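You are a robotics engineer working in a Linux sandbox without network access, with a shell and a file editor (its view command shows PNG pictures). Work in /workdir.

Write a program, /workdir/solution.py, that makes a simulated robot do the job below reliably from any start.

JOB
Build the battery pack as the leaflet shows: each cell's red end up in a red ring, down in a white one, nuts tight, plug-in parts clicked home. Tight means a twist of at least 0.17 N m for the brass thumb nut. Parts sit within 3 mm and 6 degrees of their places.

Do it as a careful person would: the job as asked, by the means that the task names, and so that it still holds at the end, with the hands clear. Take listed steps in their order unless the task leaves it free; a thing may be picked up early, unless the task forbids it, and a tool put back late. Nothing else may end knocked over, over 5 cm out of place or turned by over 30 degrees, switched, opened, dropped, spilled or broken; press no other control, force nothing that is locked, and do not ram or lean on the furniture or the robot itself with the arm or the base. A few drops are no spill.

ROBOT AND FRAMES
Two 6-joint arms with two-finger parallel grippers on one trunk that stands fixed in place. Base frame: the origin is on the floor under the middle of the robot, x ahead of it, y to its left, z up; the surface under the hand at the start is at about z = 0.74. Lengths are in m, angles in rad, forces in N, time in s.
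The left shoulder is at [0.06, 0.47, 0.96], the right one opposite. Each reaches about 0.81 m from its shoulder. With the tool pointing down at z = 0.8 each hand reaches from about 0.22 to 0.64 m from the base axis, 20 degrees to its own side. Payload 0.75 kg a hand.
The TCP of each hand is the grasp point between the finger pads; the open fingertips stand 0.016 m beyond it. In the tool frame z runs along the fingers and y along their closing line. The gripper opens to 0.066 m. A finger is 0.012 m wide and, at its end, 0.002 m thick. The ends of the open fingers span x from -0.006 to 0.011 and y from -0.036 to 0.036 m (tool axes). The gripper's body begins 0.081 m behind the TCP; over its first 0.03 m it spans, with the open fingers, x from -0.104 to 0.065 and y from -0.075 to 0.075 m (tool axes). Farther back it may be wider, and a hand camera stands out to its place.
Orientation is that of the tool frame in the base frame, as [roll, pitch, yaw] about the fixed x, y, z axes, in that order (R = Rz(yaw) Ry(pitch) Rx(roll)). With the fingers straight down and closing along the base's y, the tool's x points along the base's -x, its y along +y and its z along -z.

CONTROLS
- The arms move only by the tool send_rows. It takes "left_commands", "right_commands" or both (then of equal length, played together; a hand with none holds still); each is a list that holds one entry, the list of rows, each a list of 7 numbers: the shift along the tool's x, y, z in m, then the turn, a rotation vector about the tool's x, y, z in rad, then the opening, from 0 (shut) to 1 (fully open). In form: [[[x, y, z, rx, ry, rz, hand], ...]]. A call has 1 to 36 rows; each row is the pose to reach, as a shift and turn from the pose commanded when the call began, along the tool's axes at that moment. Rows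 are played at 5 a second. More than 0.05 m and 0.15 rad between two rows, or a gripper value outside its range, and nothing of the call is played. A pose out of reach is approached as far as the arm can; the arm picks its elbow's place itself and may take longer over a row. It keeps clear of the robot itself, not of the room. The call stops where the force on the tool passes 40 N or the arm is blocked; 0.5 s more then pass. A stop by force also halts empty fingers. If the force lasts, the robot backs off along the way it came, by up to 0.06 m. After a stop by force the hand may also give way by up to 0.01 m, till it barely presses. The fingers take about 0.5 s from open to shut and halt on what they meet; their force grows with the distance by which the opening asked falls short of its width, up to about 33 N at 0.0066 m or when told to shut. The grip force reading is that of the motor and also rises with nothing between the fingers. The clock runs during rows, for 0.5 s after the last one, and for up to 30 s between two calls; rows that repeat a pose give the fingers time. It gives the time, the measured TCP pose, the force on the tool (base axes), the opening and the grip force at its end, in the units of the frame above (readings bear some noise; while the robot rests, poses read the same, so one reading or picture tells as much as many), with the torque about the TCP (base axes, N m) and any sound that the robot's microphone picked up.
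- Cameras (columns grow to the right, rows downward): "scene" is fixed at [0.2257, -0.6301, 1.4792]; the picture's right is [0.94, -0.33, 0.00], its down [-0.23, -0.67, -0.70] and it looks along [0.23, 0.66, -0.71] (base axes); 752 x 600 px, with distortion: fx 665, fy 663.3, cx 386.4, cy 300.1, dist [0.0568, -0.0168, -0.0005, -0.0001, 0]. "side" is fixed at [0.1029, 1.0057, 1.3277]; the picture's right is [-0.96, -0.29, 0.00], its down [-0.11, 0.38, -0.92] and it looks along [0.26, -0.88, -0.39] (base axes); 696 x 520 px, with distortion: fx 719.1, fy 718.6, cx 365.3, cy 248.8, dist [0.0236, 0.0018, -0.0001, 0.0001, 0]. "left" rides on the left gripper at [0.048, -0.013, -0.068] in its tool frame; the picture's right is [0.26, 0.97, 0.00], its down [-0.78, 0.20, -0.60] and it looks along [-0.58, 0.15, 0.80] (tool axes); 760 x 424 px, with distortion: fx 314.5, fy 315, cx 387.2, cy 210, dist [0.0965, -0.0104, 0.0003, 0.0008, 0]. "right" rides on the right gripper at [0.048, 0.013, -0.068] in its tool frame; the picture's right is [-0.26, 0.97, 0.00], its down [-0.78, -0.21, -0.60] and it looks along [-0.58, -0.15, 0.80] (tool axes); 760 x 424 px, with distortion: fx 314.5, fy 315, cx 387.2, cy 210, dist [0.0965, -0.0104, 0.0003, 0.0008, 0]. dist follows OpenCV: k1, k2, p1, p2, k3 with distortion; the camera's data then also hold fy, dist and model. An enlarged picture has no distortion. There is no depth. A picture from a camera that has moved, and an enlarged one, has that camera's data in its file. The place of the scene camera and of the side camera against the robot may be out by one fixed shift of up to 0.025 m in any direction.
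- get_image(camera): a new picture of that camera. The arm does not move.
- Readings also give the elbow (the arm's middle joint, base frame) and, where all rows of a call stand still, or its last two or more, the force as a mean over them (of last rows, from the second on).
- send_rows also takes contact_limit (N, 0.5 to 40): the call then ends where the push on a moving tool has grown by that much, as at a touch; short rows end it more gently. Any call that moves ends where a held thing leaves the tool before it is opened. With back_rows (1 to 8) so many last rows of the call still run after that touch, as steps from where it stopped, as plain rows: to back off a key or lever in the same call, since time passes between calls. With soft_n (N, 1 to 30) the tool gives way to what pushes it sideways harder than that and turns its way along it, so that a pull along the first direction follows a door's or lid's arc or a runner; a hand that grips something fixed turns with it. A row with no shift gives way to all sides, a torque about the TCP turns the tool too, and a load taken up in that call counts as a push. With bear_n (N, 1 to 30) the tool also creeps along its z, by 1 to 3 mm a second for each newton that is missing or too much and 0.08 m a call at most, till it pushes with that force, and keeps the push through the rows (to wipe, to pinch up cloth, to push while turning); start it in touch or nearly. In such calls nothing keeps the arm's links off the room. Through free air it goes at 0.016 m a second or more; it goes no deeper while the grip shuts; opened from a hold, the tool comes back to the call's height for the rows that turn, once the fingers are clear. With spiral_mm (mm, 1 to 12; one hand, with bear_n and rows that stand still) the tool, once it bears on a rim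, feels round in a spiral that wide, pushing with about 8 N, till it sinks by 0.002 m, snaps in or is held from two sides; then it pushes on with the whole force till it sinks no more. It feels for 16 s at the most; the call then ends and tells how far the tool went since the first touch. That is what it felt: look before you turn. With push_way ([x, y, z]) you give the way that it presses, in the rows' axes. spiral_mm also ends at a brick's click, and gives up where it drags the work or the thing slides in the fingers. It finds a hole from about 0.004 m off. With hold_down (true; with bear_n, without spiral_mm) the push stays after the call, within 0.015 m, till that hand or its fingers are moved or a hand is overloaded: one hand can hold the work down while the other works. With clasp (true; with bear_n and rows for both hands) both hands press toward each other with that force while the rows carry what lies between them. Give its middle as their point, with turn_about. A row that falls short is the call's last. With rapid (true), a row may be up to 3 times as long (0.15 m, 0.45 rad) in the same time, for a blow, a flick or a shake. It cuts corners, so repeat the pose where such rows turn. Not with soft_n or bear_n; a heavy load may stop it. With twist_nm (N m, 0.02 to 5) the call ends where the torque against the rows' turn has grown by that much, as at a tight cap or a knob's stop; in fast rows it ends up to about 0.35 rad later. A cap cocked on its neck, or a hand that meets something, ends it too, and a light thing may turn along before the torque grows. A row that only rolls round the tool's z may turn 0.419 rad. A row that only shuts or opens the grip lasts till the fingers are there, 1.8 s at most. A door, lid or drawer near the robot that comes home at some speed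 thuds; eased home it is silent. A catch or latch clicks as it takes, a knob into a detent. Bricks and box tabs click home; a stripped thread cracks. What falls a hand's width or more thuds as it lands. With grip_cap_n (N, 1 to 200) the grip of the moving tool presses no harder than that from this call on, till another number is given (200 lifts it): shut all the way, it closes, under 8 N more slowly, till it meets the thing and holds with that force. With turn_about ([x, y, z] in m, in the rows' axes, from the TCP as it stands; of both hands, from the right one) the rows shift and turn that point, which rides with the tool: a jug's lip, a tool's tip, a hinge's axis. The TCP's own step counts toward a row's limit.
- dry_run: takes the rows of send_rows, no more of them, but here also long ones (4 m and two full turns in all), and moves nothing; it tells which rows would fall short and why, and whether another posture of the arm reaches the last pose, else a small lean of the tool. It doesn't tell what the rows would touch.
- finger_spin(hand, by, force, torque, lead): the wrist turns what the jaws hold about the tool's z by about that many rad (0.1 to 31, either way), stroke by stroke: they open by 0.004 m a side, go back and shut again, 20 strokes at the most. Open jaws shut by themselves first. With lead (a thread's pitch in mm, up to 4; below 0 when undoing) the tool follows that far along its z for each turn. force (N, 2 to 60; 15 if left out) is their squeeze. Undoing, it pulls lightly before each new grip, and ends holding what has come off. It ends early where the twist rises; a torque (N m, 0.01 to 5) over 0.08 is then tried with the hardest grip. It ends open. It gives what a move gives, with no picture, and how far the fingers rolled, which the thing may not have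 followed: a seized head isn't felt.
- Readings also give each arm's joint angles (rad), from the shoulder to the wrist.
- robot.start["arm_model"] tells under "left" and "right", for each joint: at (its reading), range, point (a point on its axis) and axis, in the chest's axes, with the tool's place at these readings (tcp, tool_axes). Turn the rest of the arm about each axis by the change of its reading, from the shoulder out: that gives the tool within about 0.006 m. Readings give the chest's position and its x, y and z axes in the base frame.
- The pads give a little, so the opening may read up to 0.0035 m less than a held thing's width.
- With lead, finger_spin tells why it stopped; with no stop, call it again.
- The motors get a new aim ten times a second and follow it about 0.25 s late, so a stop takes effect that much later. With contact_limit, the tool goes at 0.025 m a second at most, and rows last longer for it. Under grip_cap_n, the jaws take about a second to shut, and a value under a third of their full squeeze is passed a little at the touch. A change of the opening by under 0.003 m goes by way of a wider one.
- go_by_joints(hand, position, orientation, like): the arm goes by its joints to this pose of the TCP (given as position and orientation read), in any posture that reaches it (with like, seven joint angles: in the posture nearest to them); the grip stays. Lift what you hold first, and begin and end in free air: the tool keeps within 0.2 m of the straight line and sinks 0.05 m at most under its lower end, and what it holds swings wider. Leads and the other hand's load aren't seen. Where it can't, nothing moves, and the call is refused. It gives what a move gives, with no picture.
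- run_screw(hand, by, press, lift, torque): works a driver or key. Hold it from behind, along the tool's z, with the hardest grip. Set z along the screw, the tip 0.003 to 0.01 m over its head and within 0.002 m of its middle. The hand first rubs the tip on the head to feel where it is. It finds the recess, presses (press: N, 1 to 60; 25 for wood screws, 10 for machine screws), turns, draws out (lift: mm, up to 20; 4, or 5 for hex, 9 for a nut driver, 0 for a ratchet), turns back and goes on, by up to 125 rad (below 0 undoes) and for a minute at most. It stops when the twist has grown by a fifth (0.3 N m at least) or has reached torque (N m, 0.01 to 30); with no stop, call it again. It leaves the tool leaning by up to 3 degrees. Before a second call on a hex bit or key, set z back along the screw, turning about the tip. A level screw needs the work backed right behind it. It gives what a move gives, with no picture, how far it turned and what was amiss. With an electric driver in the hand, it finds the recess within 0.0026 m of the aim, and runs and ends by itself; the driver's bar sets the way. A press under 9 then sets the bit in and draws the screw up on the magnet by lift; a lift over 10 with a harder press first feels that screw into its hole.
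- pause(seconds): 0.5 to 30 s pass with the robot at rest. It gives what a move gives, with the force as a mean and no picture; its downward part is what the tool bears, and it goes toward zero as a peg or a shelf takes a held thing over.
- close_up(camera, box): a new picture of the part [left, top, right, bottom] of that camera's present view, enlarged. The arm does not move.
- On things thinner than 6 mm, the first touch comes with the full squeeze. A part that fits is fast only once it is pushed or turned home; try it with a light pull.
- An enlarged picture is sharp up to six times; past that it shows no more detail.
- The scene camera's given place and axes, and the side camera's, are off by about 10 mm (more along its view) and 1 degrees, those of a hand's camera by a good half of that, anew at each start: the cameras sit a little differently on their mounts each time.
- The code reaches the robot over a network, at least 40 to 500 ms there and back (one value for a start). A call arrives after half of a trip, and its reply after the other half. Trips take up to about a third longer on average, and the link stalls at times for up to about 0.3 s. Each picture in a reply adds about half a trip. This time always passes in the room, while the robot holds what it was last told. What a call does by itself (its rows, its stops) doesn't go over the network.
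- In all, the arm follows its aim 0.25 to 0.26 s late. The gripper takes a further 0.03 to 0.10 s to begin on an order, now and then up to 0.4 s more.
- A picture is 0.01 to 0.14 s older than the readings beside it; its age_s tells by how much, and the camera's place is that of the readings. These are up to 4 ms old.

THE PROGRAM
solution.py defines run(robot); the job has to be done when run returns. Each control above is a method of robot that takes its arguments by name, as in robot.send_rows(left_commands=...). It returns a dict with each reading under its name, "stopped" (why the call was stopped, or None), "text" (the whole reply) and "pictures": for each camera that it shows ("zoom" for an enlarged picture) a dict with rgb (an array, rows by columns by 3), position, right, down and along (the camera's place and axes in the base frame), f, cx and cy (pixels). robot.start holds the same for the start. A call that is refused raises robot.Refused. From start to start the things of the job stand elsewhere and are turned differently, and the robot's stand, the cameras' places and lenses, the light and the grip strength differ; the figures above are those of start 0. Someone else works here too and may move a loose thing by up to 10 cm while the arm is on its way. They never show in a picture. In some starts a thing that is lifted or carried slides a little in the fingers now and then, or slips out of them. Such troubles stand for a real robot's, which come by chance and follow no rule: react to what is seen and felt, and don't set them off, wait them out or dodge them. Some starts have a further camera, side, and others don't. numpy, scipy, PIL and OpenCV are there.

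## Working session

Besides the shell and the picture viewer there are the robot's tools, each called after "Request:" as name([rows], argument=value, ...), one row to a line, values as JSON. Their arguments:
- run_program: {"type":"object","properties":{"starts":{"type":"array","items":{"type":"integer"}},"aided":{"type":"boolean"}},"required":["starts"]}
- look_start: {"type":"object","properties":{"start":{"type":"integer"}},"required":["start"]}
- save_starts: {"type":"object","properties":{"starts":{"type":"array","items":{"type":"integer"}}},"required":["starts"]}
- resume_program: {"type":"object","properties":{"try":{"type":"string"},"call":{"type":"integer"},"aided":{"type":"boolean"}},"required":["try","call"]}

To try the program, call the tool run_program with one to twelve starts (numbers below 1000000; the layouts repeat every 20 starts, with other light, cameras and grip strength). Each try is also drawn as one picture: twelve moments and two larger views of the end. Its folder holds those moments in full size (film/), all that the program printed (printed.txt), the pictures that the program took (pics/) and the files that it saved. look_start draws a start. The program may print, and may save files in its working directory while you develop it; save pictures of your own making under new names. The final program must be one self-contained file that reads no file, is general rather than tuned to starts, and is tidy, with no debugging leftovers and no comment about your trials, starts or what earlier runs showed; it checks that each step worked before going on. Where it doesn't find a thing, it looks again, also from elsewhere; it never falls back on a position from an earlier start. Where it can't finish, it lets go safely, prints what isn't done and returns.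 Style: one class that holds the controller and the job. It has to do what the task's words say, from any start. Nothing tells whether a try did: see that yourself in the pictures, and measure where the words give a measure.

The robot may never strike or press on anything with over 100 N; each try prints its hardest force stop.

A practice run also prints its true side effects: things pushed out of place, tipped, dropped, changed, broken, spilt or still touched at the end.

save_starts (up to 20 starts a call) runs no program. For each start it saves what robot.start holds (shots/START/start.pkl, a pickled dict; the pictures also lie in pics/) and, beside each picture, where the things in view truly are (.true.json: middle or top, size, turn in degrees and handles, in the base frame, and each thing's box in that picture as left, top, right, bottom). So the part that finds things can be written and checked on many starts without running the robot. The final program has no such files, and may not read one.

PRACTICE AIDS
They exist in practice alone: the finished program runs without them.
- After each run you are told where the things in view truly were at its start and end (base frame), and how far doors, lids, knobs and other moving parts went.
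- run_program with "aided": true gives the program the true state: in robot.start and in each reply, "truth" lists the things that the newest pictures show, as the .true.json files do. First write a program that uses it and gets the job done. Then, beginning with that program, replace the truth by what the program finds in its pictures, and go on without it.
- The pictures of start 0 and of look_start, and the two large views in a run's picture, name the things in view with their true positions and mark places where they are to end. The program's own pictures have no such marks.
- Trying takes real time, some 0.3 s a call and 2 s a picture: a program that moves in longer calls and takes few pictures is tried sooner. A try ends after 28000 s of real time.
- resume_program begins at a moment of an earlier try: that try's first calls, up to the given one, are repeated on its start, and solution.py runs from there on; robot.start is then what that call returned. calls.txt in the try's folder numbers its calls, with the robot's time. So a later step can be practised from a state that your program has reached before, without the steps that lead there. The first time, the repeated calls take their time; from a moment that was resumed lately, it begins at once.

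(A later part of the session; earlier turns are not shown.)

Request:
run_program(starts=[42,43,44,45,46,47,48,49,50,51,52,53])

```text
start 42: the program ran to its end; ended at 2819 s after 1164 calls; force stops 0; side effects: none; picture: runs/039_start42/film.png
truly, at the start (base frame, m): teal lithium cell middle [0.375, 0.245, 0.757], turned 90.0 degrees; teal lithium cell middle [0.375, 0.195, 0.757], turned 90.0 degrees; teal lithium cell middle [0.375, 0.145, 0.757], turned 90.0 degrees; teal lithium cell middle [0.375, 0.095, 0.757], turned 90.0 degrees; teal lithium cell middle [0.475, 0.245, 0.757], turned 90.0 degrees; teal lithium cell middle [0.475, 0.195, 0.757], turned 90.0 degrees; teal lithium cell middle [0.475, 0.145, 0.757], turned 90.0 degrees; teal lithium cell middle [0.475, 0.095, 0.757], turned 90.0 degrees; cell spacer grid middle [0.365, -0.272, 0.769], turned -90.0 degrees; copper contact plate middle [0.585, 0.225, 0.756], turned -90.0 degrees; copper contact plate middle [0.585, 0.14, 0.756], turned -90.0 degrees; battery pack cover middle [0.46, -0.272, 0.767], turned -90.0 degrees; brass thumb nut middle [0.555, 0.078, 0.754], turned 90.0 degrees; brass thumb nut middle [0.61, 0.078, 0.754], turned 90.0 degrees; green temperature probe middle [0.57, -0.262, 0.772], turned -90.0 degrees; blue blade fuse middle [0.57, -0.21, 0.761], turned -90.0 degrees
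truly, at the end (base frame, m): teal lithium cell middle [0.481, -0.068, 0.791], turned 130.0 degrees; teal lithium cell middle [0.484, -0.034, 0.791], turned 131.0 degrees; teal lithium cell middle [0.486, -0.008, 0.791], turned -48.0 degrees; teal lithium cell middle [0.52, -0.011, 0.791], turned 147.0 degrees; teal lithium cell middle [0.479, -0.094, 0.791], turned 175.0 degrees; teal lithium cell middle [0.513, -0.097, 0.79], turned -49.0 degrees; teal lithium cell middle [0.515, -0.07, 0.791], turned 132.0 degrees; teal lithium cell middle [0.518, -0.037, 0.791], turned -48.0 degrees; cell spacer grid middle [0.5, -0.052, 0.821], turned 86.0 degrees; copper contact plate middle [0.498, -0.082, 0.831], turned 85.0 degrees; copper contact plate middle [0.502, -0.022, 0.831], turned -94.0 degrees; battery pack cover middle [0.5, -0.052, 0.847], turned -95.0 degrees; brass thumb nut middle [0.505, 0.02, 0.853], turned -148.0 degrees; brass thumb nut middle [0.494, -0.124, 0.852], turned -47.0 degrees; green temperature probe middle [0.57, -0.261, 0.772], turned -90.0 degrees; blue blade fuse middle [0.571, -0.209, 0.762], turned -90.0 degrees
Stopped because the fuse is not where it was.
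Not done: fuse not set in, probe not set in

start 43: the program ran to its end; ended at 2313 s after 1148 calls; force stops 0; side effects: none; picture: runs/039_start43/film.png
truly, at the start (base frame, m): teal lithium cell middle [0.375, 0.245, 0.757], turned 90.0 degrees; teal lithium cell middle [0.375, 0.195, 0.757], turned 90.0 degrees; teal lithium cell middle [0.375, 0.145, 0.757], turned 90.0 degrees; teal lithium cell middle [0.375, 0.095, 0.757], turned 90.0 degrees; teal lithium cell middle [0.475, 0.245, 0.757], turned 90.0 degrees; teal lithium cell middle [0.475, 0.195, 0.757], turned 90.0 degrees; teal lithium cell middle [0.475, 0.145, 0.757], turned 90.0 degrees; teal lithium cell middle [0.475, 0.095, 0.757], turned 90.0 degrees; cell spacer grid middle [0.365, -0.272, 0.769], turned -90.0 degrees; copper contact plate middle [0.585, 0.225, 0.756], turned -90.0 degrees; copper contact plate middle [0.585, 0.14, 0.756], turned -90.0 degrees; battery pack cover middle [0.46, -0.272, 0.767], turned -90.0 degrees; brass thumb nut middle [0.555, 0.078, 0.754], turned 90.0 degrees; brass thumb nut middle [0.61, 0.078, 0.754], turned 90.0 degrees; green temperature probe middle [0.57, -0.262, 0.772], turned -90.0 degrees; blue blade fuse middle [0.57, -0.21, 0.761], turned -90.0 degrees
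truly, at the end (base frame, m): teal lithium cell middle [0.486, -0.068, 0.791], turned 132.0 degrees; teal lithium cell middle [0.487, -0.035, 0.791], turned 133.0 degrees; teal lithium cell middle [0.487, -0.009, 0.791], turned -61.0 degrees; teal lithium cell middle [0.521, -0.009, 0.791], turned 133.0 degrees; teal lithium cell middle [0.486, -0.094, 0.79], turned 176.0 degrees; teal lithium cell middle [0.52, -0.095, 0.79], turned -46.0 degrees; teal lithium cell middle [0.52, -0.069, 0.791], turned 134.0 degrees; teal lithium cell middle [0.521, -0.035, 0.791], turned -49.0 degrees; cell spacer grid middle [0.504, -0.052, 0.821], turned 89.0 degrees; copper contact plate middle [0.503, -0.082, 0.831], turned -92.0 degrees; copper contact plate middle [0.504, -0.022, 0.831], turned -91.0 degrees; battery pack cover middle [0.504, -0.052, 0.847], turned -91.0 degrees; brass thumb nut middle [0.504, 0.02, 0.853], turned -140.0 degrees; brass thumb nut middle [0.503, -0.124, 0.852], turned -48.0 degrees; green temperature probe middle [0.49, -0.052, 0.843], turned -151.0 degrees; blue blade fuse middle [0.512, -0.016, 0.859], turned -91.0 degrees
The pack is built.

start 44: the program ran to its end; ended at 2302 s after 1099 calls; force stops 0; side effects: none; picture: runs/039_start44/film.png
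truly, at the start (base frame, m): teal lithium cell middle [0.375, 0.245, 0.757], turned 90.0 degrees; teal lithium cell middle [0.375, 0.195, 0.757], turned 90.0 degrees; teal lithium cell middle [0.375, 0.145, 0.757], turned 90.0 degrees; teal lithium cell middle [0.375, 0.095, 0.757], turned 90.0 degrees; teal lithium cell middle [0.475, 0.245, 0.757], turned 90.0 degrees; teal lithium cell middle [0.475, 0.195, 0.757], turned 90.0 degrees; teal lithium cell middle [0.475, 0.145, 0.757], turned 90.0 degrees; teal lithium cell middle [0.475, 0.095, 0.757], turned 90.0 degrees; cell spacer grid middle [0.365, -0.272, 0.769], turned -90.0 degrees; copper contact plate middle [0.585, 0.225, 0.756], turned -90.0 degrees; copper contact plate middle [0.585, 0.14, 0.756], turned -90.0 degrees; battery pack cover middle [0.46, -0.272, 0.767], turned -90.0 degrees; brass thumb nut middle [0.555, 0.078, 0.754], turned 90.0 degrees; brass thumb nut middle [0.61, 0.078, 0.754], turned 90.0 degrees; green temperature probe middle [0.57, -0.262, 0.772], turned -90.0 degrees; blue blade fuse middle [0.57, -0.21, 0.761], turned -90.0 degrees
truly, at the end (base frame, m): teal lithium cell middle [0.493, -0.076, 0.791], turned 137.0 degrees; teal lithium cell middle [0.493, -0.042, 0.791], turned 137.0 degrees; teal lithium cell middle [0.493, -0.016, 0.791], turned -40.0 degrees; teal lithium cell middle [0.526, -0.016, 0.791], turned 151.0 degrees; teal lithium cell middle [0.494, -0.102, 0.791], turned 179.0 degrees; teal lithium cell middle [0.527, -0.102, 0.79], turned -44.0 degrees; teal lithium cell middle [0.527, -0.076, 0.791], turned 135.0 degrees; teal lithium cell middle [0.527, -0.042, 0.791], turned -44.0 degrees; cell spacer grid middle [0.51, -0.059, 0.821], turned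 91.0 degrees; copper contact plate middle [0.511, -0.088, 0.831], turned 90.0 degrees; copper contact plate middle [0.51, -0.028, 0.831], turned -88.0 degrees; battery pack cover middle [0.51, -0.059, 0.847], turned -90.0 degrees; brass thumb nut middle [0.509, 0.013, 0.853], turned -143.0 degrees; brass thumb nut middle [0.511, -0.131, 0.852], turned 35.0 degrees; green temperature probe middle [0.497, -0.059, 0.843], turned -62.0 degrees; blue blade fuse middle [0.518, -0.023, 0.858], turned -90.0 degrees
The pack is built.

start 45: the program ran to its end; ended at 2195 s after 985 calls; force stops 0; side effects: none; picture: runs/039_start45/film.png
truly, at the start (base frame, m): teal lithium cell middle [0.375, 0.245, 0.757], turned 90.0 degrees; teal lithium cell middle [0.375, 0.195, 0.757], turned 90.0 degrees; teal lithium cell middle [0.375, 0.145, 0.757], turned 90.0 degrees; teal lithium cell middle [0.375, 0.095, 0.757], turned 90.0 degrees; teal lithium cell middle [0.475, 0.245, 0.757], turned 90.0 degrees; teal lithium cell middle [0.475, 0.195, 0.757], turned 90.0 degrees; teal lithium cell middle [0.475, 0.145, 0.757], turned 90.0 degrees; teal lithium cell middle [0.475, 0.095, 0.757], turned 90.0 degrees; cell spacer grid middle [0.365, -0.272, 0.769], turned -90.0 degrees; copper contact plate middle [0.585, 0.225, 0.756], turned -90.0 degrees; copper contact plate middle [0.585, 0.14, 0.756], turned -90.0 degrees; battery pack cover middle [0.46, -0.272, 0.767], turned -90.0 degrees; brass thumb nut middle [0.555, 0.078, 0.754], turned 90.0 degrees; brass thumb nut middle [0.61, 0.078, 0.754], turned 90.0 degrees; green temperature probe middle [0.57, -0.262, 0.772], turned -90.0 degrees; blue blade fuse middle [0.57, -0.21, 0.761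], turned -90.0 degrees
truly, at the end (base frame, m): teal lithium cell middle [0.484, -0.07, 0.791], turned 135.0 degrees; teal lithium cell middle [0.484, -0.036, 0.791], turned 134.0 degrees; teal lithium cell middle [0.485, -0.01, 0.791], turned -45.0 degrees; teal lithium cell middle [0.519, -0.01, 0.791], turned 150.0 degrees; teal lithium cell middle [0.484, -0.096, 0.791], turned 179.0 degrees; teal lithium cell middle [0.518, -0.096, 0.79], turned -45.0 degrees; teal lithium cell middle [0.518, -0.07, 0.791], turned 135.0 degrees; teal lithium cell middle [0.518, -0.036, 0.791], turned -46.0 degrees; cell spacer grid middle [0.501, -0.053, 0.821], turned 90.0 degrees; copper contact plate middle [0.501, -0.083, 0.831], turned 89.0 degrees; copper contact plate middle [0.502, -0.023, 0.831], turned -91.0 degrees; battery pack cover middle [0.501, -0.054, 0.847], turned -91.0 degrees; brass thumb nut middle [0.502, 0.019, 0.853], turned -169.0 degrees; brass thumb nut middle [0.5, -0.125, 0.852], turned 73.0 degrees; green temperature probe middle [0.488, -0.053, 0.843], turned -65.0 degrees; blue blade fuse middle [0.51, -0.017, 0.858], turned -91.0 degrees
The pack is built.

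start 46: the program ran to its end; ended at 1147 s after 582 calls; force stops 0; side effects: none; picture: runs/039_start46/film.png
truly, at the start (base frame, m): teal lithium cell middle [0.375, 0.245, 0.757], turned 90.0 degrees; teal lithium cell middle [0.375, 0.195, 0.757], turned 90.0 degrees; teal lithium cell middle [0.375, 0.145, 0.757], turned 90.0 degrees; teal lithium cell middle [0.375, 0.095, 0.757], turned 90.0 degrees; teal lithium cell middle [0.475, 0.245, 0.757], turned 90.0 degrees; teal lithium cell middle [0.475, 0.195, 0.757], turned 90.0 degrees; teal lithium cell middle [0.475, 0.145, 0.757], turned 90.0 degrees; teal lithium cell middle [0.475, 0.095, 0.757], turned 90.0 degrees; cell spacer grid middle [0.365, -0.272, 0.769], turned -90.0 degrees; copper contact plate middle [0.585, 0.225, 0.756], turned -90.0 degrees; copper contact plate middle [0.585, 0.14, 0.756], turned -90.0 degrees; battery pack cover middle [0.46, -0.272, 0.767], turned -90.0 degrees; brass thumb nut middle [0.555, 0.078, 0.754], turned 90.0 degrees; brass thumb nut middle [0.61, 0.078, 0.754], turned 90.0 degrees; green temperature probe middle [0.57, -0.262, 0.772], turned -90.0 degrees; blue blade fuse middle [0.57, -0.21, 0.761], turned -90.0 degrees
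truly, at the end (base frame, m): teal lithium cell middle [0.488, -0.067, 0.791], turned 135.0 degrees; teal lithium cell middle [0.488, -0.033, 0.791], turned 134.0 degrees; teal lithium cell middle [0.488, -0.007, 0.791], turned -32.0 degrees; teal lithium cell middle [0.522, -0.007, 0.791], turned 151.0 degrees; teal lithium cell middle [0.488, -0.093, 0.791], turned 178.0 degrees; teal lithium cell middle [0.522, -0.093, 0.791], turned -44.0 degrees; teal lithium cell middle [0.522, -0.067, 0.791], turned 134.0 degrees; teal lithium cell middle [0.522, -0.033, 0.791], turned -46.0 degrees; cell spacer grid middle [0.505, -0.049, 0.821], turned 90.0 degrees; copper contact plate middle [0.394, -0.064, 0.755], turned 81.0 degrees; copper contact plate middle [0.504, -0.02, 0.831], turned -90.0 degrees; battery pack cover middle [0.46, -0.272, 0.767], turned -90.0 degrees; brass thumb nut middle [0.555, 0.078, 0.754], turned 90.0 degrees; brass thumb nut middle [0.61, 0.078, 0.754], turned 90.0 degrees; green temperature probe middle [0.57, -0.262, 0.772], turned -90.0 degrees; blue blade fuse middle [0.57, -0.21, 0.761], turned -90.0 degrees
Stopped because the fingers missed the plate.
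Not done: plate not set in, cover not set in, nut not set in, nut not set in, board not set in, fuse not set in, probe not set in

start 47: the program ran to its end; ended at 2420 s after 1113 calls; force stops 0; side effects: none; picture: runs/039_start47/film.png
truly, at the start (base frame, m): teal lithium cell middle [0.375, 0.245, 0.757], turned 90.0 degrees; teal lithium cell middle [0.375, 0.195, 0.757], turned 90.0 degrees; teal lithium cell middle [0.375, 0.145, 0.757], turned 90.0 degrees; teal lithium cell middle [0.375, 0.095, 0.757], turned 90.0 degrees; teal lithium cell middle [0.475, 0.245, 0.757], turned 90.0 degrees; teal lithium cell middle [0.475, 0.195, 0.757], turned 90.0 degrees; teal lithium cell middle [0.475, 0.145, 0.757], turned 90.0 degrees; teal lithium cell middle [0.475, 0.095, 0.757], turned 90.0 degrees; cell spacer grid middle [0.365, -0.272, 0.769], turned -90.0 degrees; copper contact plate middle [0.585, 0.225, 0.756], turned -90.0 degrees; copper contact plate middle [0.585, 0.14, 0.756], turned -90.0 degrees; battery pack cover middle [0.46, -0.272, 0.767], turned -90.0 degrees; brass thumb nut middle [0.555, 0.078, 0.754], turned 90.0 degrees; brass thumb nut middle [0.61, 0.078, 0.754], turned 90.0 degrees; green temperature probe middle [0.57, -0.262, 0.772], turned -90.0 degrees; blue blade fuse middle [0.57, -0.21, 0.761], turned -90.0 degrees
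truly, at the end (base frame, m): teal lithium cell middle [0.489, -0.064, 0.791], turned 114.0 degrees; teal lithium cell middle [0.49, -0.03, 0.791], turned 132.0 degrees; teal lithium cell middle [0.492, -0.004, 0.791], turned -13.0 degrees; teal lithium cell middle [0.526, -0.006, 0.791], turned 132.0 degrees; teal lithium cell middle [0.487, -0.09, 0.791], turned 175.0 degrees; teal lithium cell middle [0.521, -0.092, 0.79], turned -50.0 degrees; teal lithium cell middle [0.523, -0.065, 0.791], turned 130.0 degrees; teal lithium cell middle [0.524, -0.032, 0.791], turned -50.0 degrees; cell spacer grid middle [0.506, -0.048, 0.821], turned -93.0 degrees; copper contact plate middle [0.509, -0.018, 0.831], turned -93.0 degrees; copper contact plate middle [0.505, -0.078, 0.831], turned 87.0 degrees; battery pack cover middle [0.506, -0.048, 0.847], turned -93.0 degrees; brass thumb nut middle [0.51, 0.024, 0.853], turned 122.0 degrees; brass thumb nut middle [0.502, -0.12, 0.852], turned 60.0 degrees; green temperature probe middle [0.493, -0.047, 0.843], turned -63.0 degrees; blue blade fuse middle [0.517, -0.012, 0.858], turned -93.0 degrees
The pack is built.

start 48: the program ran to its end; ended at 1069 s after 476 calls; force stops 0; side effects: none; picture: runs/039_start48/film.png
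truly, at the start (base frame, m): teal lithium cell middle [0.375, 0.245, 0.757], turned 90.0 degrees; teal lithium cell middle [0.375, 0.195, 0.757], turned 90.0 degrees; teal lithium cell middle [0.375, 0.145, 0.757], turned 90.0 degrees; teal lithium cell middle [0.375, 0.095, 0.757], turned 90.0 degrees; teal lithium cell middle [0.475, 0.245, 0.757], turned 90.0 degrees; teal lithium cell middle [0.475, 0.195, 0.757], turned 90.0 degrees; teal lithium cell middle [0.475, 0.145, 0.757], turned 90.0 degrees; teal lithium cell middle [0.475, 0.095, 0.757], turned 90.0 degrees; cell spacer grid middle [0.365, -0.272, 0.769], turned -90.0 degrees; copper contact plate middle [0.585, 0.225, 0.756], turned -90.0 degrees; copper contact plate middle [0.585, 0.14, 0.756], turned -90.0 degrees; battery pack cover middle [0.46, -0.272, 0.767], turned -90.0 degrees; brass thumb nut middle [0.555, 0.078, 0.754], turned 90.0 degrees; brass thumb nut middle [0.61, 0.078, 0.754], turned 90.0 degrees; green temperature probe middle [0.57, -0.262, 0.772], turned -90.0 degrees; blue blade fuse middle [0.57, -0.21, 0.761], turned -90.0 degrees
truly, at the end (base frame, m): teal lithium cell middle [0.488, -0.066, 0.791], turned 134.0 degrees; teal lithium cell middle [0.488, -0.032, 0.791], turned 134.0 degrees; teal lithium cell middle [0.488, -0.006, 0.791], turned -44.0 degrees; teal lithium cell middle [0.522, -0.006, 0.791], turned 135.0 degrees; teal lithium cell middle [0.488, -0.092, 0.791], turned 179.0 degrees; teal lithium cell middle [0.522, -0.092, 0.791], turned -44.0 degrees; teal lithium cell middle [0.522, -0.066, 0.791], turned 135.0 degrees; teal lithium cell middle [0.522, -0.032, 0.791], turned -45.0 degrees; cell spacer grid middle [0.505, -0.049, 0.821],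 turned 90.0 degrees; copper contact plate middle [0.585, 0.226, 0.756], turned -90.0 degrees; copper contact plate middle [0.517, 0.175, 0.762], turned -94.0 degrees; battery pack cover middle [0.46, -0.272, 0.767], turned -90.0 degrees; brass thumb nut middle [0.555, 0.079, 0.754], turned 90.0 degrees; brass thumb nut middle [0.61, 0.079, 0.754], turned 90.0 degrees; green temperature probe middle [0.57, -0.261, 0.772], turned -90.0 degrees; blue blade fuse middle [0.57, -0.209, 0.761], turned -90.0 degrees
Stopped because the plate is not where it was.
Not done: plate not set in, plate not set in, cover not set in, nut not set in, nut not set in, board not set in, fuse not set in, probe not set in

start 49: the program ran to its end; ended at 2554 s after 1159 calls; force stops 0; side effects: none; picture: runs/039_start49/film.png
truly, at the start (base frame, m): teal lithium cell middle [0.375, 0.245, 0.757], turned 90.0 degrees; teal lithium cell middle [0.375, 0.195, 0.757], turned 90.0 degrees; teal lithium cell middle [0.375, 0.145, 0.757], turned 90.0 degrees; teal lithium cell middle [0.375, 0.095, 0.757], turned 90.0 degrees; teal lithium cell middle [0.475, 0.245, 0.757], turned 90.0 degrees; teal lithium cell middle [0.475, 0.195, 0.757], turned 90.0 degrees; teal lithium cell middle [0.475, 0.145, 0.757], turned 90.0 degrees; teal lithium cell middle [0.475, 0.095, 0.757], turned 90.0 degrees; cell spacer grid middle [0.365, -0.272, 0.769], turned -90.0 degrees; copper contact plate middle [0.585, 0.225, 0.756], turned -90.0 degrees; copper contact plate middle [0.585, 0.14, 0.756], turned -90.0 degrees; battery pack cover middle [0.46, -0.272, 0.767], turned -90.0 degrees; brass thumb nut middle [0.555, 0.078, 0.754], turned 90.0 degrees; brass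 thumb nut middle [0.61, 0.078, 0.754], turned 90.0 degrees; green temperature probe middle [0.57, -0.262, 0.772], turned -90.0 degrees; blue blade fuse middle [0.57, -0.21, 0.761], turned -90.0 degrees
truly, at the end (base frame, m): teal lithium cell middle [0.487, -0.071, 0.791], turned 134.0 degrees; teal lithium cell middle [0.488, -0.037, 0.791], turned 134.0 degrees; teal lithium cell middle [0.488, -0.011, 0.791], turned -44.0 degrees; teal lithium cell middle [0.522, -0.012, 0.791], turned 135.0 degrees; teal lithium cell middle [0.487, -0.097, 0.791], turned 179.0 degrees; teal lithium cell middle [0.521, -0.098, 0.79], turned -45.0 degrees; teal lithium cell middle [0.521, -0.071, 0.791], turned 135.0 degrees; teal lithium cell middle [0.521, -0.038, 0.791], turned -44.0 degrees; cell spacer grid middle [0.505, -0.054, 0.821], turned 89.0 degrees; copper contact plate middle [0.505, -0.084, 0.831], turned 90.0 degrees; copper contact plate middle [0.504, -0.024, 0.831], turned -90.0 degrees; battery pack cover middle [0.505, -0.055, 0.847], turned -91.0 degrees; brass thumb nut middle [0.505, 0.018, 0.853], turned -100.0 degrees; brass thumb nut middle [0.503, -0.126, 0.852], turned -66.0 degrees; green temperature probe middle [0.491, -0.054, 0.843], turned 9.0 degrees; blue blade fuse middle [0.513, -0.018, 0.858], turned -91.0 degrees
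The pack is built.

start 50: the program ran to its end; ended at 2320 s after 1068 calls; force stops 0; side effects: none; picture: runs/039_start50/film.png
truly, at the start (base frame, m): teal lithium cell middle [0.375, 0.245, 0.757], turned 90.0 degrees; teal lithium cell middle [0.375, 0.195, 0.757], turned 90.0 degrees; teal lithium cell middle [0.375, 0.145, 0.757], turned 90.0 degrees; teal lithium cell middle [0.375, 0.095, 0.757], turned 90.0 degrees; teal lithium cell middle [0.475, 0.245, 0.757], turned 90.0 degrees; teal lithium cell middle [0.475, 0.195, 0.757], turned 90.0 degrees; teal lithium cell middle [0.475, 0.145, 0.757], turned 90.0 degrees; teal lithium cell middle [0.475, 0.095, 0.757], turned 90.0 degrees; cell spacer grid middle [0.365, -0.272, 0.769], turned -90.0 degrees; copper contact plate middle [0.585, 0.225, 0.756], turned -90.0 degrees; copper contact plate middle [0.585, 0.14, 0.756], turned -90.0 degrees; battery pack cover middle [0.46, -0.272, 0.767], turned -90.0 degrees; brass thumb nut middle [0.555, 0.078, 0.754], turned 90.0 degrees; brass thumb nut middle [0.61, 0.078, 0.754], turned 90.0 degrees; green temperature probe middle [0.57, -0.262, 0.772], turned -90.0 degrees; blue blade fuse middle [0.57, -0.21, 0.761], turned -90.0 degrees
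truly, at the end (base frame, m): teal lithium cell middle [0.487, -0.067, 0.791], turned 131.0 degrees; teal lithium cell middle [0.488, -0.034, 0.791], turned 132.0 degrees; teal lithium cell middle [0.49, -0.008, 0.791], turned -47.0 degrees; teal lithium cell middle [0.524, -0.01, 0.791], turned 131.0 degrees; teal lithium cell middle [0.485, -0.094, 0.791], turned 176.0 degrees; teal lithium cell middle [0.519, -0.096, 0.79], turned -49.0 degrees; teal lithium cell middle [0.521, -0.069, 0.791], turned 131.0 degrees; teal lithium cell middle [0.522, -0.036, 0.791], turned -46.0 degrees; cell spacer grid middle [0.504, -0.052, 0.821], turned 87.0 degrees; copper contact plate middle [0.503, -0.082, 0.831], turned 87.0 degrees; copper contact plate middle [0.506, -0.021, 0.831], turned -93.0 degrees; battery pack cover middle [0.505, -0.052, 0.847], turned -93.0 degrees; brass thumb nut middle [0.508, 0.02, 0.853], turned 157.0 degrees; brass thumb nut middle [0.5, -0.123, 0.852], turned -19.0 degrees; green temperature probe middle [0.491, -0.051, 0.843], turned -68.0 degrees; blue blade fuse middle [0.515, -0.016, 0.858], turned -93.0 degrees
The pack is built.

start 51: the program ran to its end; ended at 2278 s after 1046 calls; force stops 0; side effects: none; picture: runs/039_start51/film.png
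truly, at the start (base frame, m): teal lithium cell middle [0.375, 0.245, 0.757], turned 90.0 degrees; teal lithium cell middle [0.375, 0.195, 0.757], turned 90.0 degrees; teal lithium cell middle [0.375, 0.145, 0.757], turned 90.0 degrees; teal lithium cell middle [0.375, 0.095, 0.757], turned 90.0 degrees; teal lithium cell middle [0.475, 0.245, 0.757], turned 90.0 degrees; teal lithium cell middle [0.475, 0.195, 0.757], turned 90.0 degrees; teal lithium cell middle [0.475, 0.145, 0.757], turned 90.0 degrees; teal lithium cell middle [0.475, 0.095, 0.757], turned 90.0 degrees; cell spacer grid middle [0.365, -0.272, 0.769], turned -90.0 degrees; copper contact plate middle [0.585, 0.225, 0.756], turned -90.0 degrees; copper contact plate middle [0.585, 0.14, 0.756], turned -90.0 degrees; battery pack cover middle [0.46, -0.272, 0.767], turned -90.0 degrees; brass thumb nut middle [0.555, 0.078, 0.754], turned 90.0 degrees; brass thumb nut middle [0.61, 0.078, 0.754], turned 90.0 degrees; green temperature probe middle [0.57, -0.262, 0.772], turned -90.0 degrees; blue blade fuse middle [0.57, -0.21, 0.761], turned -90.0 degrees
truly, at the end (base frame, m): teal lithium cell middle [0.488, -0.073, 0.791], turned 142.0 degrees; teal lithium cell middle [0.485, -0.04, 0.791], turned 144.0 degrees; teal lithium cell middle [0.482, -0.013, 0.791], turned -40.0 degrees; teal lithium cell middle [0.516, -0.01, 0.791], turned 142.0 degrees; teal lithium cell middle [0.49, -0.099, 0.791], turned -176.0 degrees; teal lithium cell middle [0.524, -0.096, 0.79], turned -41.0 degrees; teal lithium cell middle [0.522, -0.07, 0.791], turned 140.0 degrees; teal lithium cell middle [0.518, -0.036, 0.791], turned -39.0 degrees; cell spacer grid middle [0.503, -0.055, 0.821], turned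 96.0 degrees; copper contact plate middle [0.506, -0.084, 0.831], turned 96.0 degrees; copper contact plate middle [0.5, -0.024, 0.831], turned -85.0 degrees; battery pack cover middle [0.503, -0.055, 0.847], turned -84.0 degrees; brass thumb nut middle [0.497, 0.017, 0.853], turned -123.0 degrees; brass thumb nut middle [0.51, -0.126, 0.852], turned -41.0 degrees; green temperature probe middle [0.489, -0.056, 0.843], turned -60.0 degrees; blue blade fuse middle [0.519, 0.003, 0.849], turned -87.0 degrees
The pack is built.

start 52: the program ran to its end; ended at 2418 s after 1044 calls; force stops 0; side effects: none; picture: runs/039_start52/film.png
truly, at the start (base frame, m): teal lithium cell middle [0.375, 0.245, 0.757], turned 90.0 degrees; teal lithium cell middle [0.375, 0.195, 0.757], turned 90.0 degrees; teal lithium cell middle [0.375, 0.145, 0.757], turned 90.0 degrees; teal lithium cell middle [0.375, 0.095, 0.757], turned 90.0 degrees; teal lithium cell middle [0.475, 0.245, 0.757], turned 90.0 degrees; teal lithium cell middle [0.475, 0.195, 0.757], turned 90.0 degrees; teal lithium cell middle [0.475, 0.145, 0.757], turned 90.0 degrees; teal lithium cell middle [0.475, 0.095, 0.757], turned 90.0 degrees; cell spacer grid middle [0.365, -0.272, 0.769], turned -90.0 degrees; copper contact plate middle [0.585, 0.225, 0.756], turned -90.0 degrees; copper contact plate middle [0.585, 0.14, 0.756], turned -90.0 degrees; battery pack cover middle [0.46, -0.272, 0.767], turned -90.0 degrees; brass thumb nut middle [0.555, 0.078, 0.754], turned 90.0 degrees; brass thumb nut middle [0.61, 0.078, 0.754], turned 90.0 degrees; green temperature probe middle [0.57, -0.262, 0.772], turned -90.0 degrees; blue blade fuse middle [0.57, -0.21, 0.761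], turned -90.0 degrees
truly, at the end (base frame, m): teal lithium cell middle [0.481, -0.068, 0.791], turned 133.0 degrees; teal lithium cell middle [0.482, -0.035, 0.791], turned 147.0 degrees; teal lithium cell middle [0.482, -0.009, 0.791], turned -44.0 degrees; teal lithium cell middle [0.516, -0.01, 0.791], turned 133.0 degrees; teal lithium cell middle [0.481, -0.095, 0.791], turned 177.0 degrees; teal lithium cell middle [0.514, -0.095, 0.79], turned -46.0 degrees; teal lithium cell middle [0.515, -0.069, 0.791], turned 132.0 degrees; teal lithium cell middle [0.516, -0.036, 0.791], turned -47.0 degrees; cell spacer grid middle [0.498, -0.052, 0.821], turned 89.0 degrees; copper contact plate middle [0.498, -0.082, 0.831], turned 88.0 degrees; copper contact plate middle [0.499, -0.022, 0.831], turned -91.0 degrees; battery pack cover middle [0.499, -0.052, 0.847], turned -91.0 degrees; brass thumb nut middle [0.5, 0.02, 0.853], turned -141.0 degrees; brass thumb nut middle [0.497, -0.124, 0.852], turned 93.0 degrees; green temperature probe middle [0.485, -0.052, 0.843], turned 8.0 degrees; blue blade fuse middle [0.508, -0.016, 0.858], turned -91.0 degrees
The pack is built.

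start 53: the program ran to its end; ended at 2186 s after 1119 calls; force stops 0; side effects: none; picture: runs/039_start53/film.png
truly, at the start (base frame, m): teal lithium cell middle [0.375, 0.245, 0.757], turned 90.0 degrees; teal lithium cell middle [0.375, 0.195, 0.757], turned 90.0 degrees; teal lithium cell middle [0.375, 0.145, 0.757], turned 90.0 degrees; teal lithium cell middle [0.375, 0.095, 0.757], turned 90.0 degrees; teal lithium cell middle [0.475, 0.245, 0.757], turned 90.0 degrees; teal lithium cell middle [0.475, 0.195, 0.757], turned 90.0 degrees; teal lithium cell middle [0.475, 0.145, 0.757], turned 90.0 degrees; teal lithium cell middle [0.475, 0.095, 0.757], turned 90.0 degrees; cell spacer grid middle [0.365, -0.272, 0.769], turned -90.0 degrees; copper contact plate middle [0.585, 0.225, 0.756], turned -90.0 degrees; copper contact plate middle [0.585, 0.14, 0.756], turned -90.0 degrees; battery pack cover middle [0.46, -0.272, 0.767], turned -90.0 degrees; brass thumb nut middle [0.555, 0.078, 0.754], turned 90.0 degrees; brass thumb nut middle [0.61, 0.078, 0.754], turned 90.0 degrees; green temperature probe middle [0.57, -0.262, 0.772], turned -90.0 degrees; blue blade fuse middle [0.57, -0.21, 0.761], turned -90.0 degrees
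truly, at the end (base frame, m): teal lithium cell middle [0.487, -0.068, 0.791], turned 134.0 degrees; teal lithium cell middle [0.488, -0.034, 0.791], turned 135.0 degrees; teal lithium cell middle [0.488, -0.008, 0.791], turned -45.0 degrees; teal lithium cell middle [0.522, -0.009, 0.791], turned 148.0 degrees; teal lithium cell middle [0.487, -0.094, 0.791], turned 179.0 degrees; teal lithium cell middle [0.52, -0.095, 0.79], turned -30.0 degrees; teal lithium cell middle [0.521, -0.069, 0.791], turned 134.0 degrees; teal lithium cell middle [0.522, -0.035, 0.791], turned -42.0 degrees; cell spacer grid middle [0.505, -0.051, 0.821], turned 89.0 degrees; copper contact plate middle [0.504, -0.081, 0.831], turned 89.0 degrees; copper contact plate middle [0.505, -0.022, 0.831], turned -91.0 degrees; battery pack cover middle [0.505, -0.051, 0.847], turned -91.0 degrees; brass thumb nut middle [0.503, -0.123, 0.852], turned -17.0 degrees; brass thumb nut middle [0.506, 0.021, 0.853], turned -130.0 degrees; green temperature probe middle [0.491, -0.051, 0.843], turned 19.0 degrees; blue blade fuse middle [0.514, -0.015, 0.859], turned -91.0 degrees
The pack is built.
```

```bash
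cd /workdir; cp -r src src_039; for r in runs/039_*; do echo "== $r $(grep 'CHECKPOINT end' $r/log.txt | cut -d' ' -f5-)"; grep "TROUBLE" $r/log.txt | cut -c1-90 | head -8; grep "TIGHT" $r/log.txt | tr '\n' ' '; echo; done
```

```text
== runs/039_start42 time 2818.8 real 5038 cpu 275
475 t1045 TROUBLE the plate is not where it was
1047 t2556 TROUBLE the fingers did not get round the fuse
1055 t2577 TROUBLE the fuse is not where it was
1080 t2633 TROUBLE the fuse is not where it was
1136 t2744 TROUBLE the fuse is not where it was
1161 t2809 TROUBLE the fuse is not where it was
924 t2217 TIGHT True 972 t2359 TIGHT True 996 t2426 TIGHT True 1017 t2486 TIGHT True 
== runs/039_start43 time 2312.8 real 4724 cpu 265
480 t843 TROUBLE the fingers missed the plate
487 t866 TROUBLE the plate is not where it was
939 t1844 TIGHT True 1010 t2022 TIGHT True 1029 t2065 TIGHT True 1073 t2175 TIGHT True 
== runs/039_start44 time 2301.9 real 4674 cpu 236
914 t1881 TIGHT True 985 t2064 TIGHT True 998 t2093 TIGHT True 1024 t2161 TIGHT True 
== runs/039_start45 time 2194.4 real 4190 cpu 211
853 t1883 TIGHT True 876 t1946 TIGHT True 889 t1976 TIGHT True 908 t2027 TIGHT True 
== runs/039_start46 time 1146.7 real 1692 cpu 105
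444 t863 TROUBLE the plate is not where it was
522 t1008 TROUBLE the plate is not seen in its seat
538 t1043 TROUBLE the fingers missed the plate
551 t1074 TROUBLE the fingers missed the plate
564 t1105 TROUBLE the fingers missed the plate
578 t1138 TROUBLE the fingers missed the plate

== runs/039_start47 time 2420.2 real 4524 cpu 250
175 t360 TROUBLE the cell slipped from the fingers
360 t730 TROUBLE the cell slipped from the fingers
508 t1016 TROUBLE the plate is not where it was
549 t1102 TROUBLE the plate slipped from the fingers
637 t1272 TROUBLE the nut slipped from the fingers
973 t2098 TIGHT True 1001 t2174 TIGHT True 1014 t2205 TIGHT True 1030 t2247 TIGHT True 
== runs/039_start48 time 1068.5 real 1499 cpu 67
435 t965 TROUBLE the plate is not where it was
449 t997 TROUBLE the plate slipped from the fingers
457 t1018 TROUBLE the plate is not where it was
465 t1038 TROUBLE the plate is not where it was
473 t1058 TROUBLE the plate is not where it was

== runs/039_start49 time 2554.3 real 5166 cpu 268
902 t1910 TROUBLE the nut does not go down
985 t2142 TIGHT True 1051 t2322 TIGHT True 1068 t2361 TIGHT True 1081 t2391 TIGHT True 
== runs/039_start50 time 2320.2 real 4620 cpu 229
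901 t1938 TIGHT True 953 t2074 TIGHT True 966 t2105 TIGHT True 992 t2172 TIGHT True 
== runs/039_start51 time 2277.4 real 4406 cpu 254
494 t955 TROUBLE the plate is not where it was
897 t1910 TIGHT True 934 t2009 TIGHT True 956 t2070 TIGHT True 969 t2104 TIGHT True 
== runs/039_start52 time 2417.7 real 4696 cpu 237
886 t2026 TIGHT True 937 t2168 TIGHT True 950 t2199 TIGHT True 968 t2249 TIGHT True 
== runs/039_start53 time 2186.4 real 4445 cpu 250
202 t361 TROUBLE the cell slipped from the fingers
555 t956 TROUBLE the nut is not where it was
940 t1794 TIGHT True 1001 t1938 TIGHT True 1034 t2020 TIGHT True 1048 t2049 TIGHT True 
```

```bash
cd /workdir; sed -n '/SEAT fuse/,$p' runs/039_start42/log.txt | cut -c1-140 | head -90
```

```text
1040 t2541 SEAT fuse [-36.2   8.   10.3] 1.0
1040 t2541 hold fuse right 0.12 5.0 33.0 0.0 [ 0.  0. 17.]
1043 t2549 fit v1043 fuse 0.89 75 [ 0.1  0.3  0.1  0.  -1.4 -1.2] [0.1 0.5 0.4 0.7 0.3 0.2]
1044 t2552   step right 22.32 [ 0.8 -0.5 17.7 -0.2  0.   0. ] [1.5, 0.3, 2.4]
1045 t2553   step right 9.74 [ 1.1  0.2 11.9  0.3 -0.2 -0.2] [-0.7, -1.8, 6.5]
1046 t2555   step right 6.53 [ 3.5  0.4 12.3  1.  -0.5 -0.6] [-10.2, -4.2, 15.1]
1047 t2556   step right 6.79 [ 5.1  0.1 12.5  0.8 -0.9 -0.4] [-7.3, -4.0, 21.5]
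1047 t2556 TROUBLE the fingers did not get round the fuse
1053 t2568 fit v1053 holder 0.55 620 [-0.6 -0.1  0.   0.   0.  -0.1] [0.1 0.1 0.  0.  0.  0.1]
1053 t2568 SEAT fuse [-36.2   8.   10.3] 1.0
1053 t2568 hold fuse right 0.19 5.0 33.0 0.0 [ 0.  0. 17.]
1055 t2577 fit v1055 fuse 0.42 13 [  7.4 -23.7  -2.2   0.1  -0.2  14. ] [0.4 1.  1.2 0.7 0.7 1.4]
1055 t2577 TROUBLE the fuse is not where it was
1059 t2583 fit v1059 holder 0.53 628 [-0.1 -0.   0.   0.   0.  -0. ] [0.1 0.1 0.  0.  0.  0.1]
1068 t2608 fit v1068 fuse 0.33 33 [-3.7 -2.8 -0.2  0.  -0.   4.6] [1.1 0.4 1.  0.5 0.5 3.2]
1068 t2608 seen fuse [ 570.5 -205.1  750. ] -90 [np.float64(0.33)]
1078 t2627 fit v1078 fuse 0.41 41 [-3.9 -1.8 -0.2  0.   0.  16. ] [1.4 0.5 0.9 0.5 0.5 3.1]
1078 t2627 seen fuse [ 566.  -206.4  749.8] -74 [np.float64(0.41)]
1078 t2627 SEAT fuse [-36.2   8.   10.3] 1.0
1078 t2627 hold fuse right -0.12 19.0 33.0 270.0 [ 0.  0. 17.]
1080 t2633 fit v1080 fuse 0.27 26 [-4.1 -3.3  0.1  0.1 -0.4 41.6] [0.1 1.  0.9 0.7 0.6 0.6]
1080 t2633 TROUBLE the fuse is not where it was
1084 t2642 fit v1084 holder 0.51 654 [-0. -0.  0.  0.  0.  0.] [0.1 0.1 0.  0.  0.  0.1]
1093 t2666 fit v1093 fuse 0.36 35 [-3.8 -1.8 -0.2  0.1  0.  14. ] [1.1 0.4 1.  0.5 0.5 3. ]
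1093 t2666 seen fuse [ 570.6 -205.   750. ] -90 [np.float64(0.36)]
1103 t2685 fit v1103 fuse 0.4 41 [-3.7 -1.4 -0.2  0.1  0.  14.5] [1.4 0.4 0.9 0.5 0.5 2.9]
1103 t2685 seen fuse [ 569.9 -205.6  750. ] -90 [np.float64(0.4)]
1134 t2738 fit v1134 fuse 0.42 29 [-3.7 -0.7 -0.3 -0.  -0.  -0.4] [1.1 0.5 1.  0.5 0.5 2.4]
1134 t2738 seen fuse [ 566.3 -205.5  749.7] 108 [np.float64(0.42)]
1134 t2738 SEAT fuse [-36.2   8.   10.3] 1.0
1134 t2738 hold fuse right -0.12 19.0 33.0 90.0 [ 0.  0. 17.]
1136 t2744 fit v1136 fuse 0.09 8 [ 2.2 -3.9  3.7 -0.4 -0.4 13.4] [0.2 0.6 0.6 0.7 0.7 1.1]
1136 t2744 TROUBLE the fuse is not where it was
1140 t2752 fit v1140 holder 0.51 699 [ 0.  -0.1  0.   0.   0.   0.1] [0.1 0.1 0.  0.  0.  0.1]
1149 t2782 fit v1149 fuse 0.0 0 [0. 0. 0. 0. 0. 0.] [4.  4.  1.  0.5 0.5 8. ]
1149 t2782 seen fuse [ 547.4 -125.5  750. ] -90 [0.0]
1149 t2782 fit v1149 fuse 0.37 30 [-3.9  3.3 -0.3 -0.  -0.   1.7] [1.1 0.4 1.  0.5 0.5 2.4]
1149 t2782 seen fuse [ 570.6 -205.7  750. ] -104 [np.float64(0.37)]
1159 t2802 fit v1159 fuse 0.46 47 [-3.7 -1.5 -0.2  0.  -0.  14.9] [1.4 0.4 0.9 0.5 0.5 2.9]
1159 t2802 seen fuse [ 566.3 -206.7  749.8] -75 [np.float64(0.46)]
1159 t2802 SEAT fuse [-36.2   8.   10.3] 1.0
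1159 t2802 hold fuse right -0.09 19.0 36.0 270.0 [ 0.  0. 17.]
1161 t2809 fit v1161 fuse 0.09 8 [ 1.1 -2.   2.2 -0.3 -0.4 20.8] [0.2 0.6 0.6 0.7 0.7 1. ]
1161 t2809 TROUBLE the fuse is not where it was
1164 t2819 CHECKPOINT end time 2818.8 real 5038 cpu 275
```

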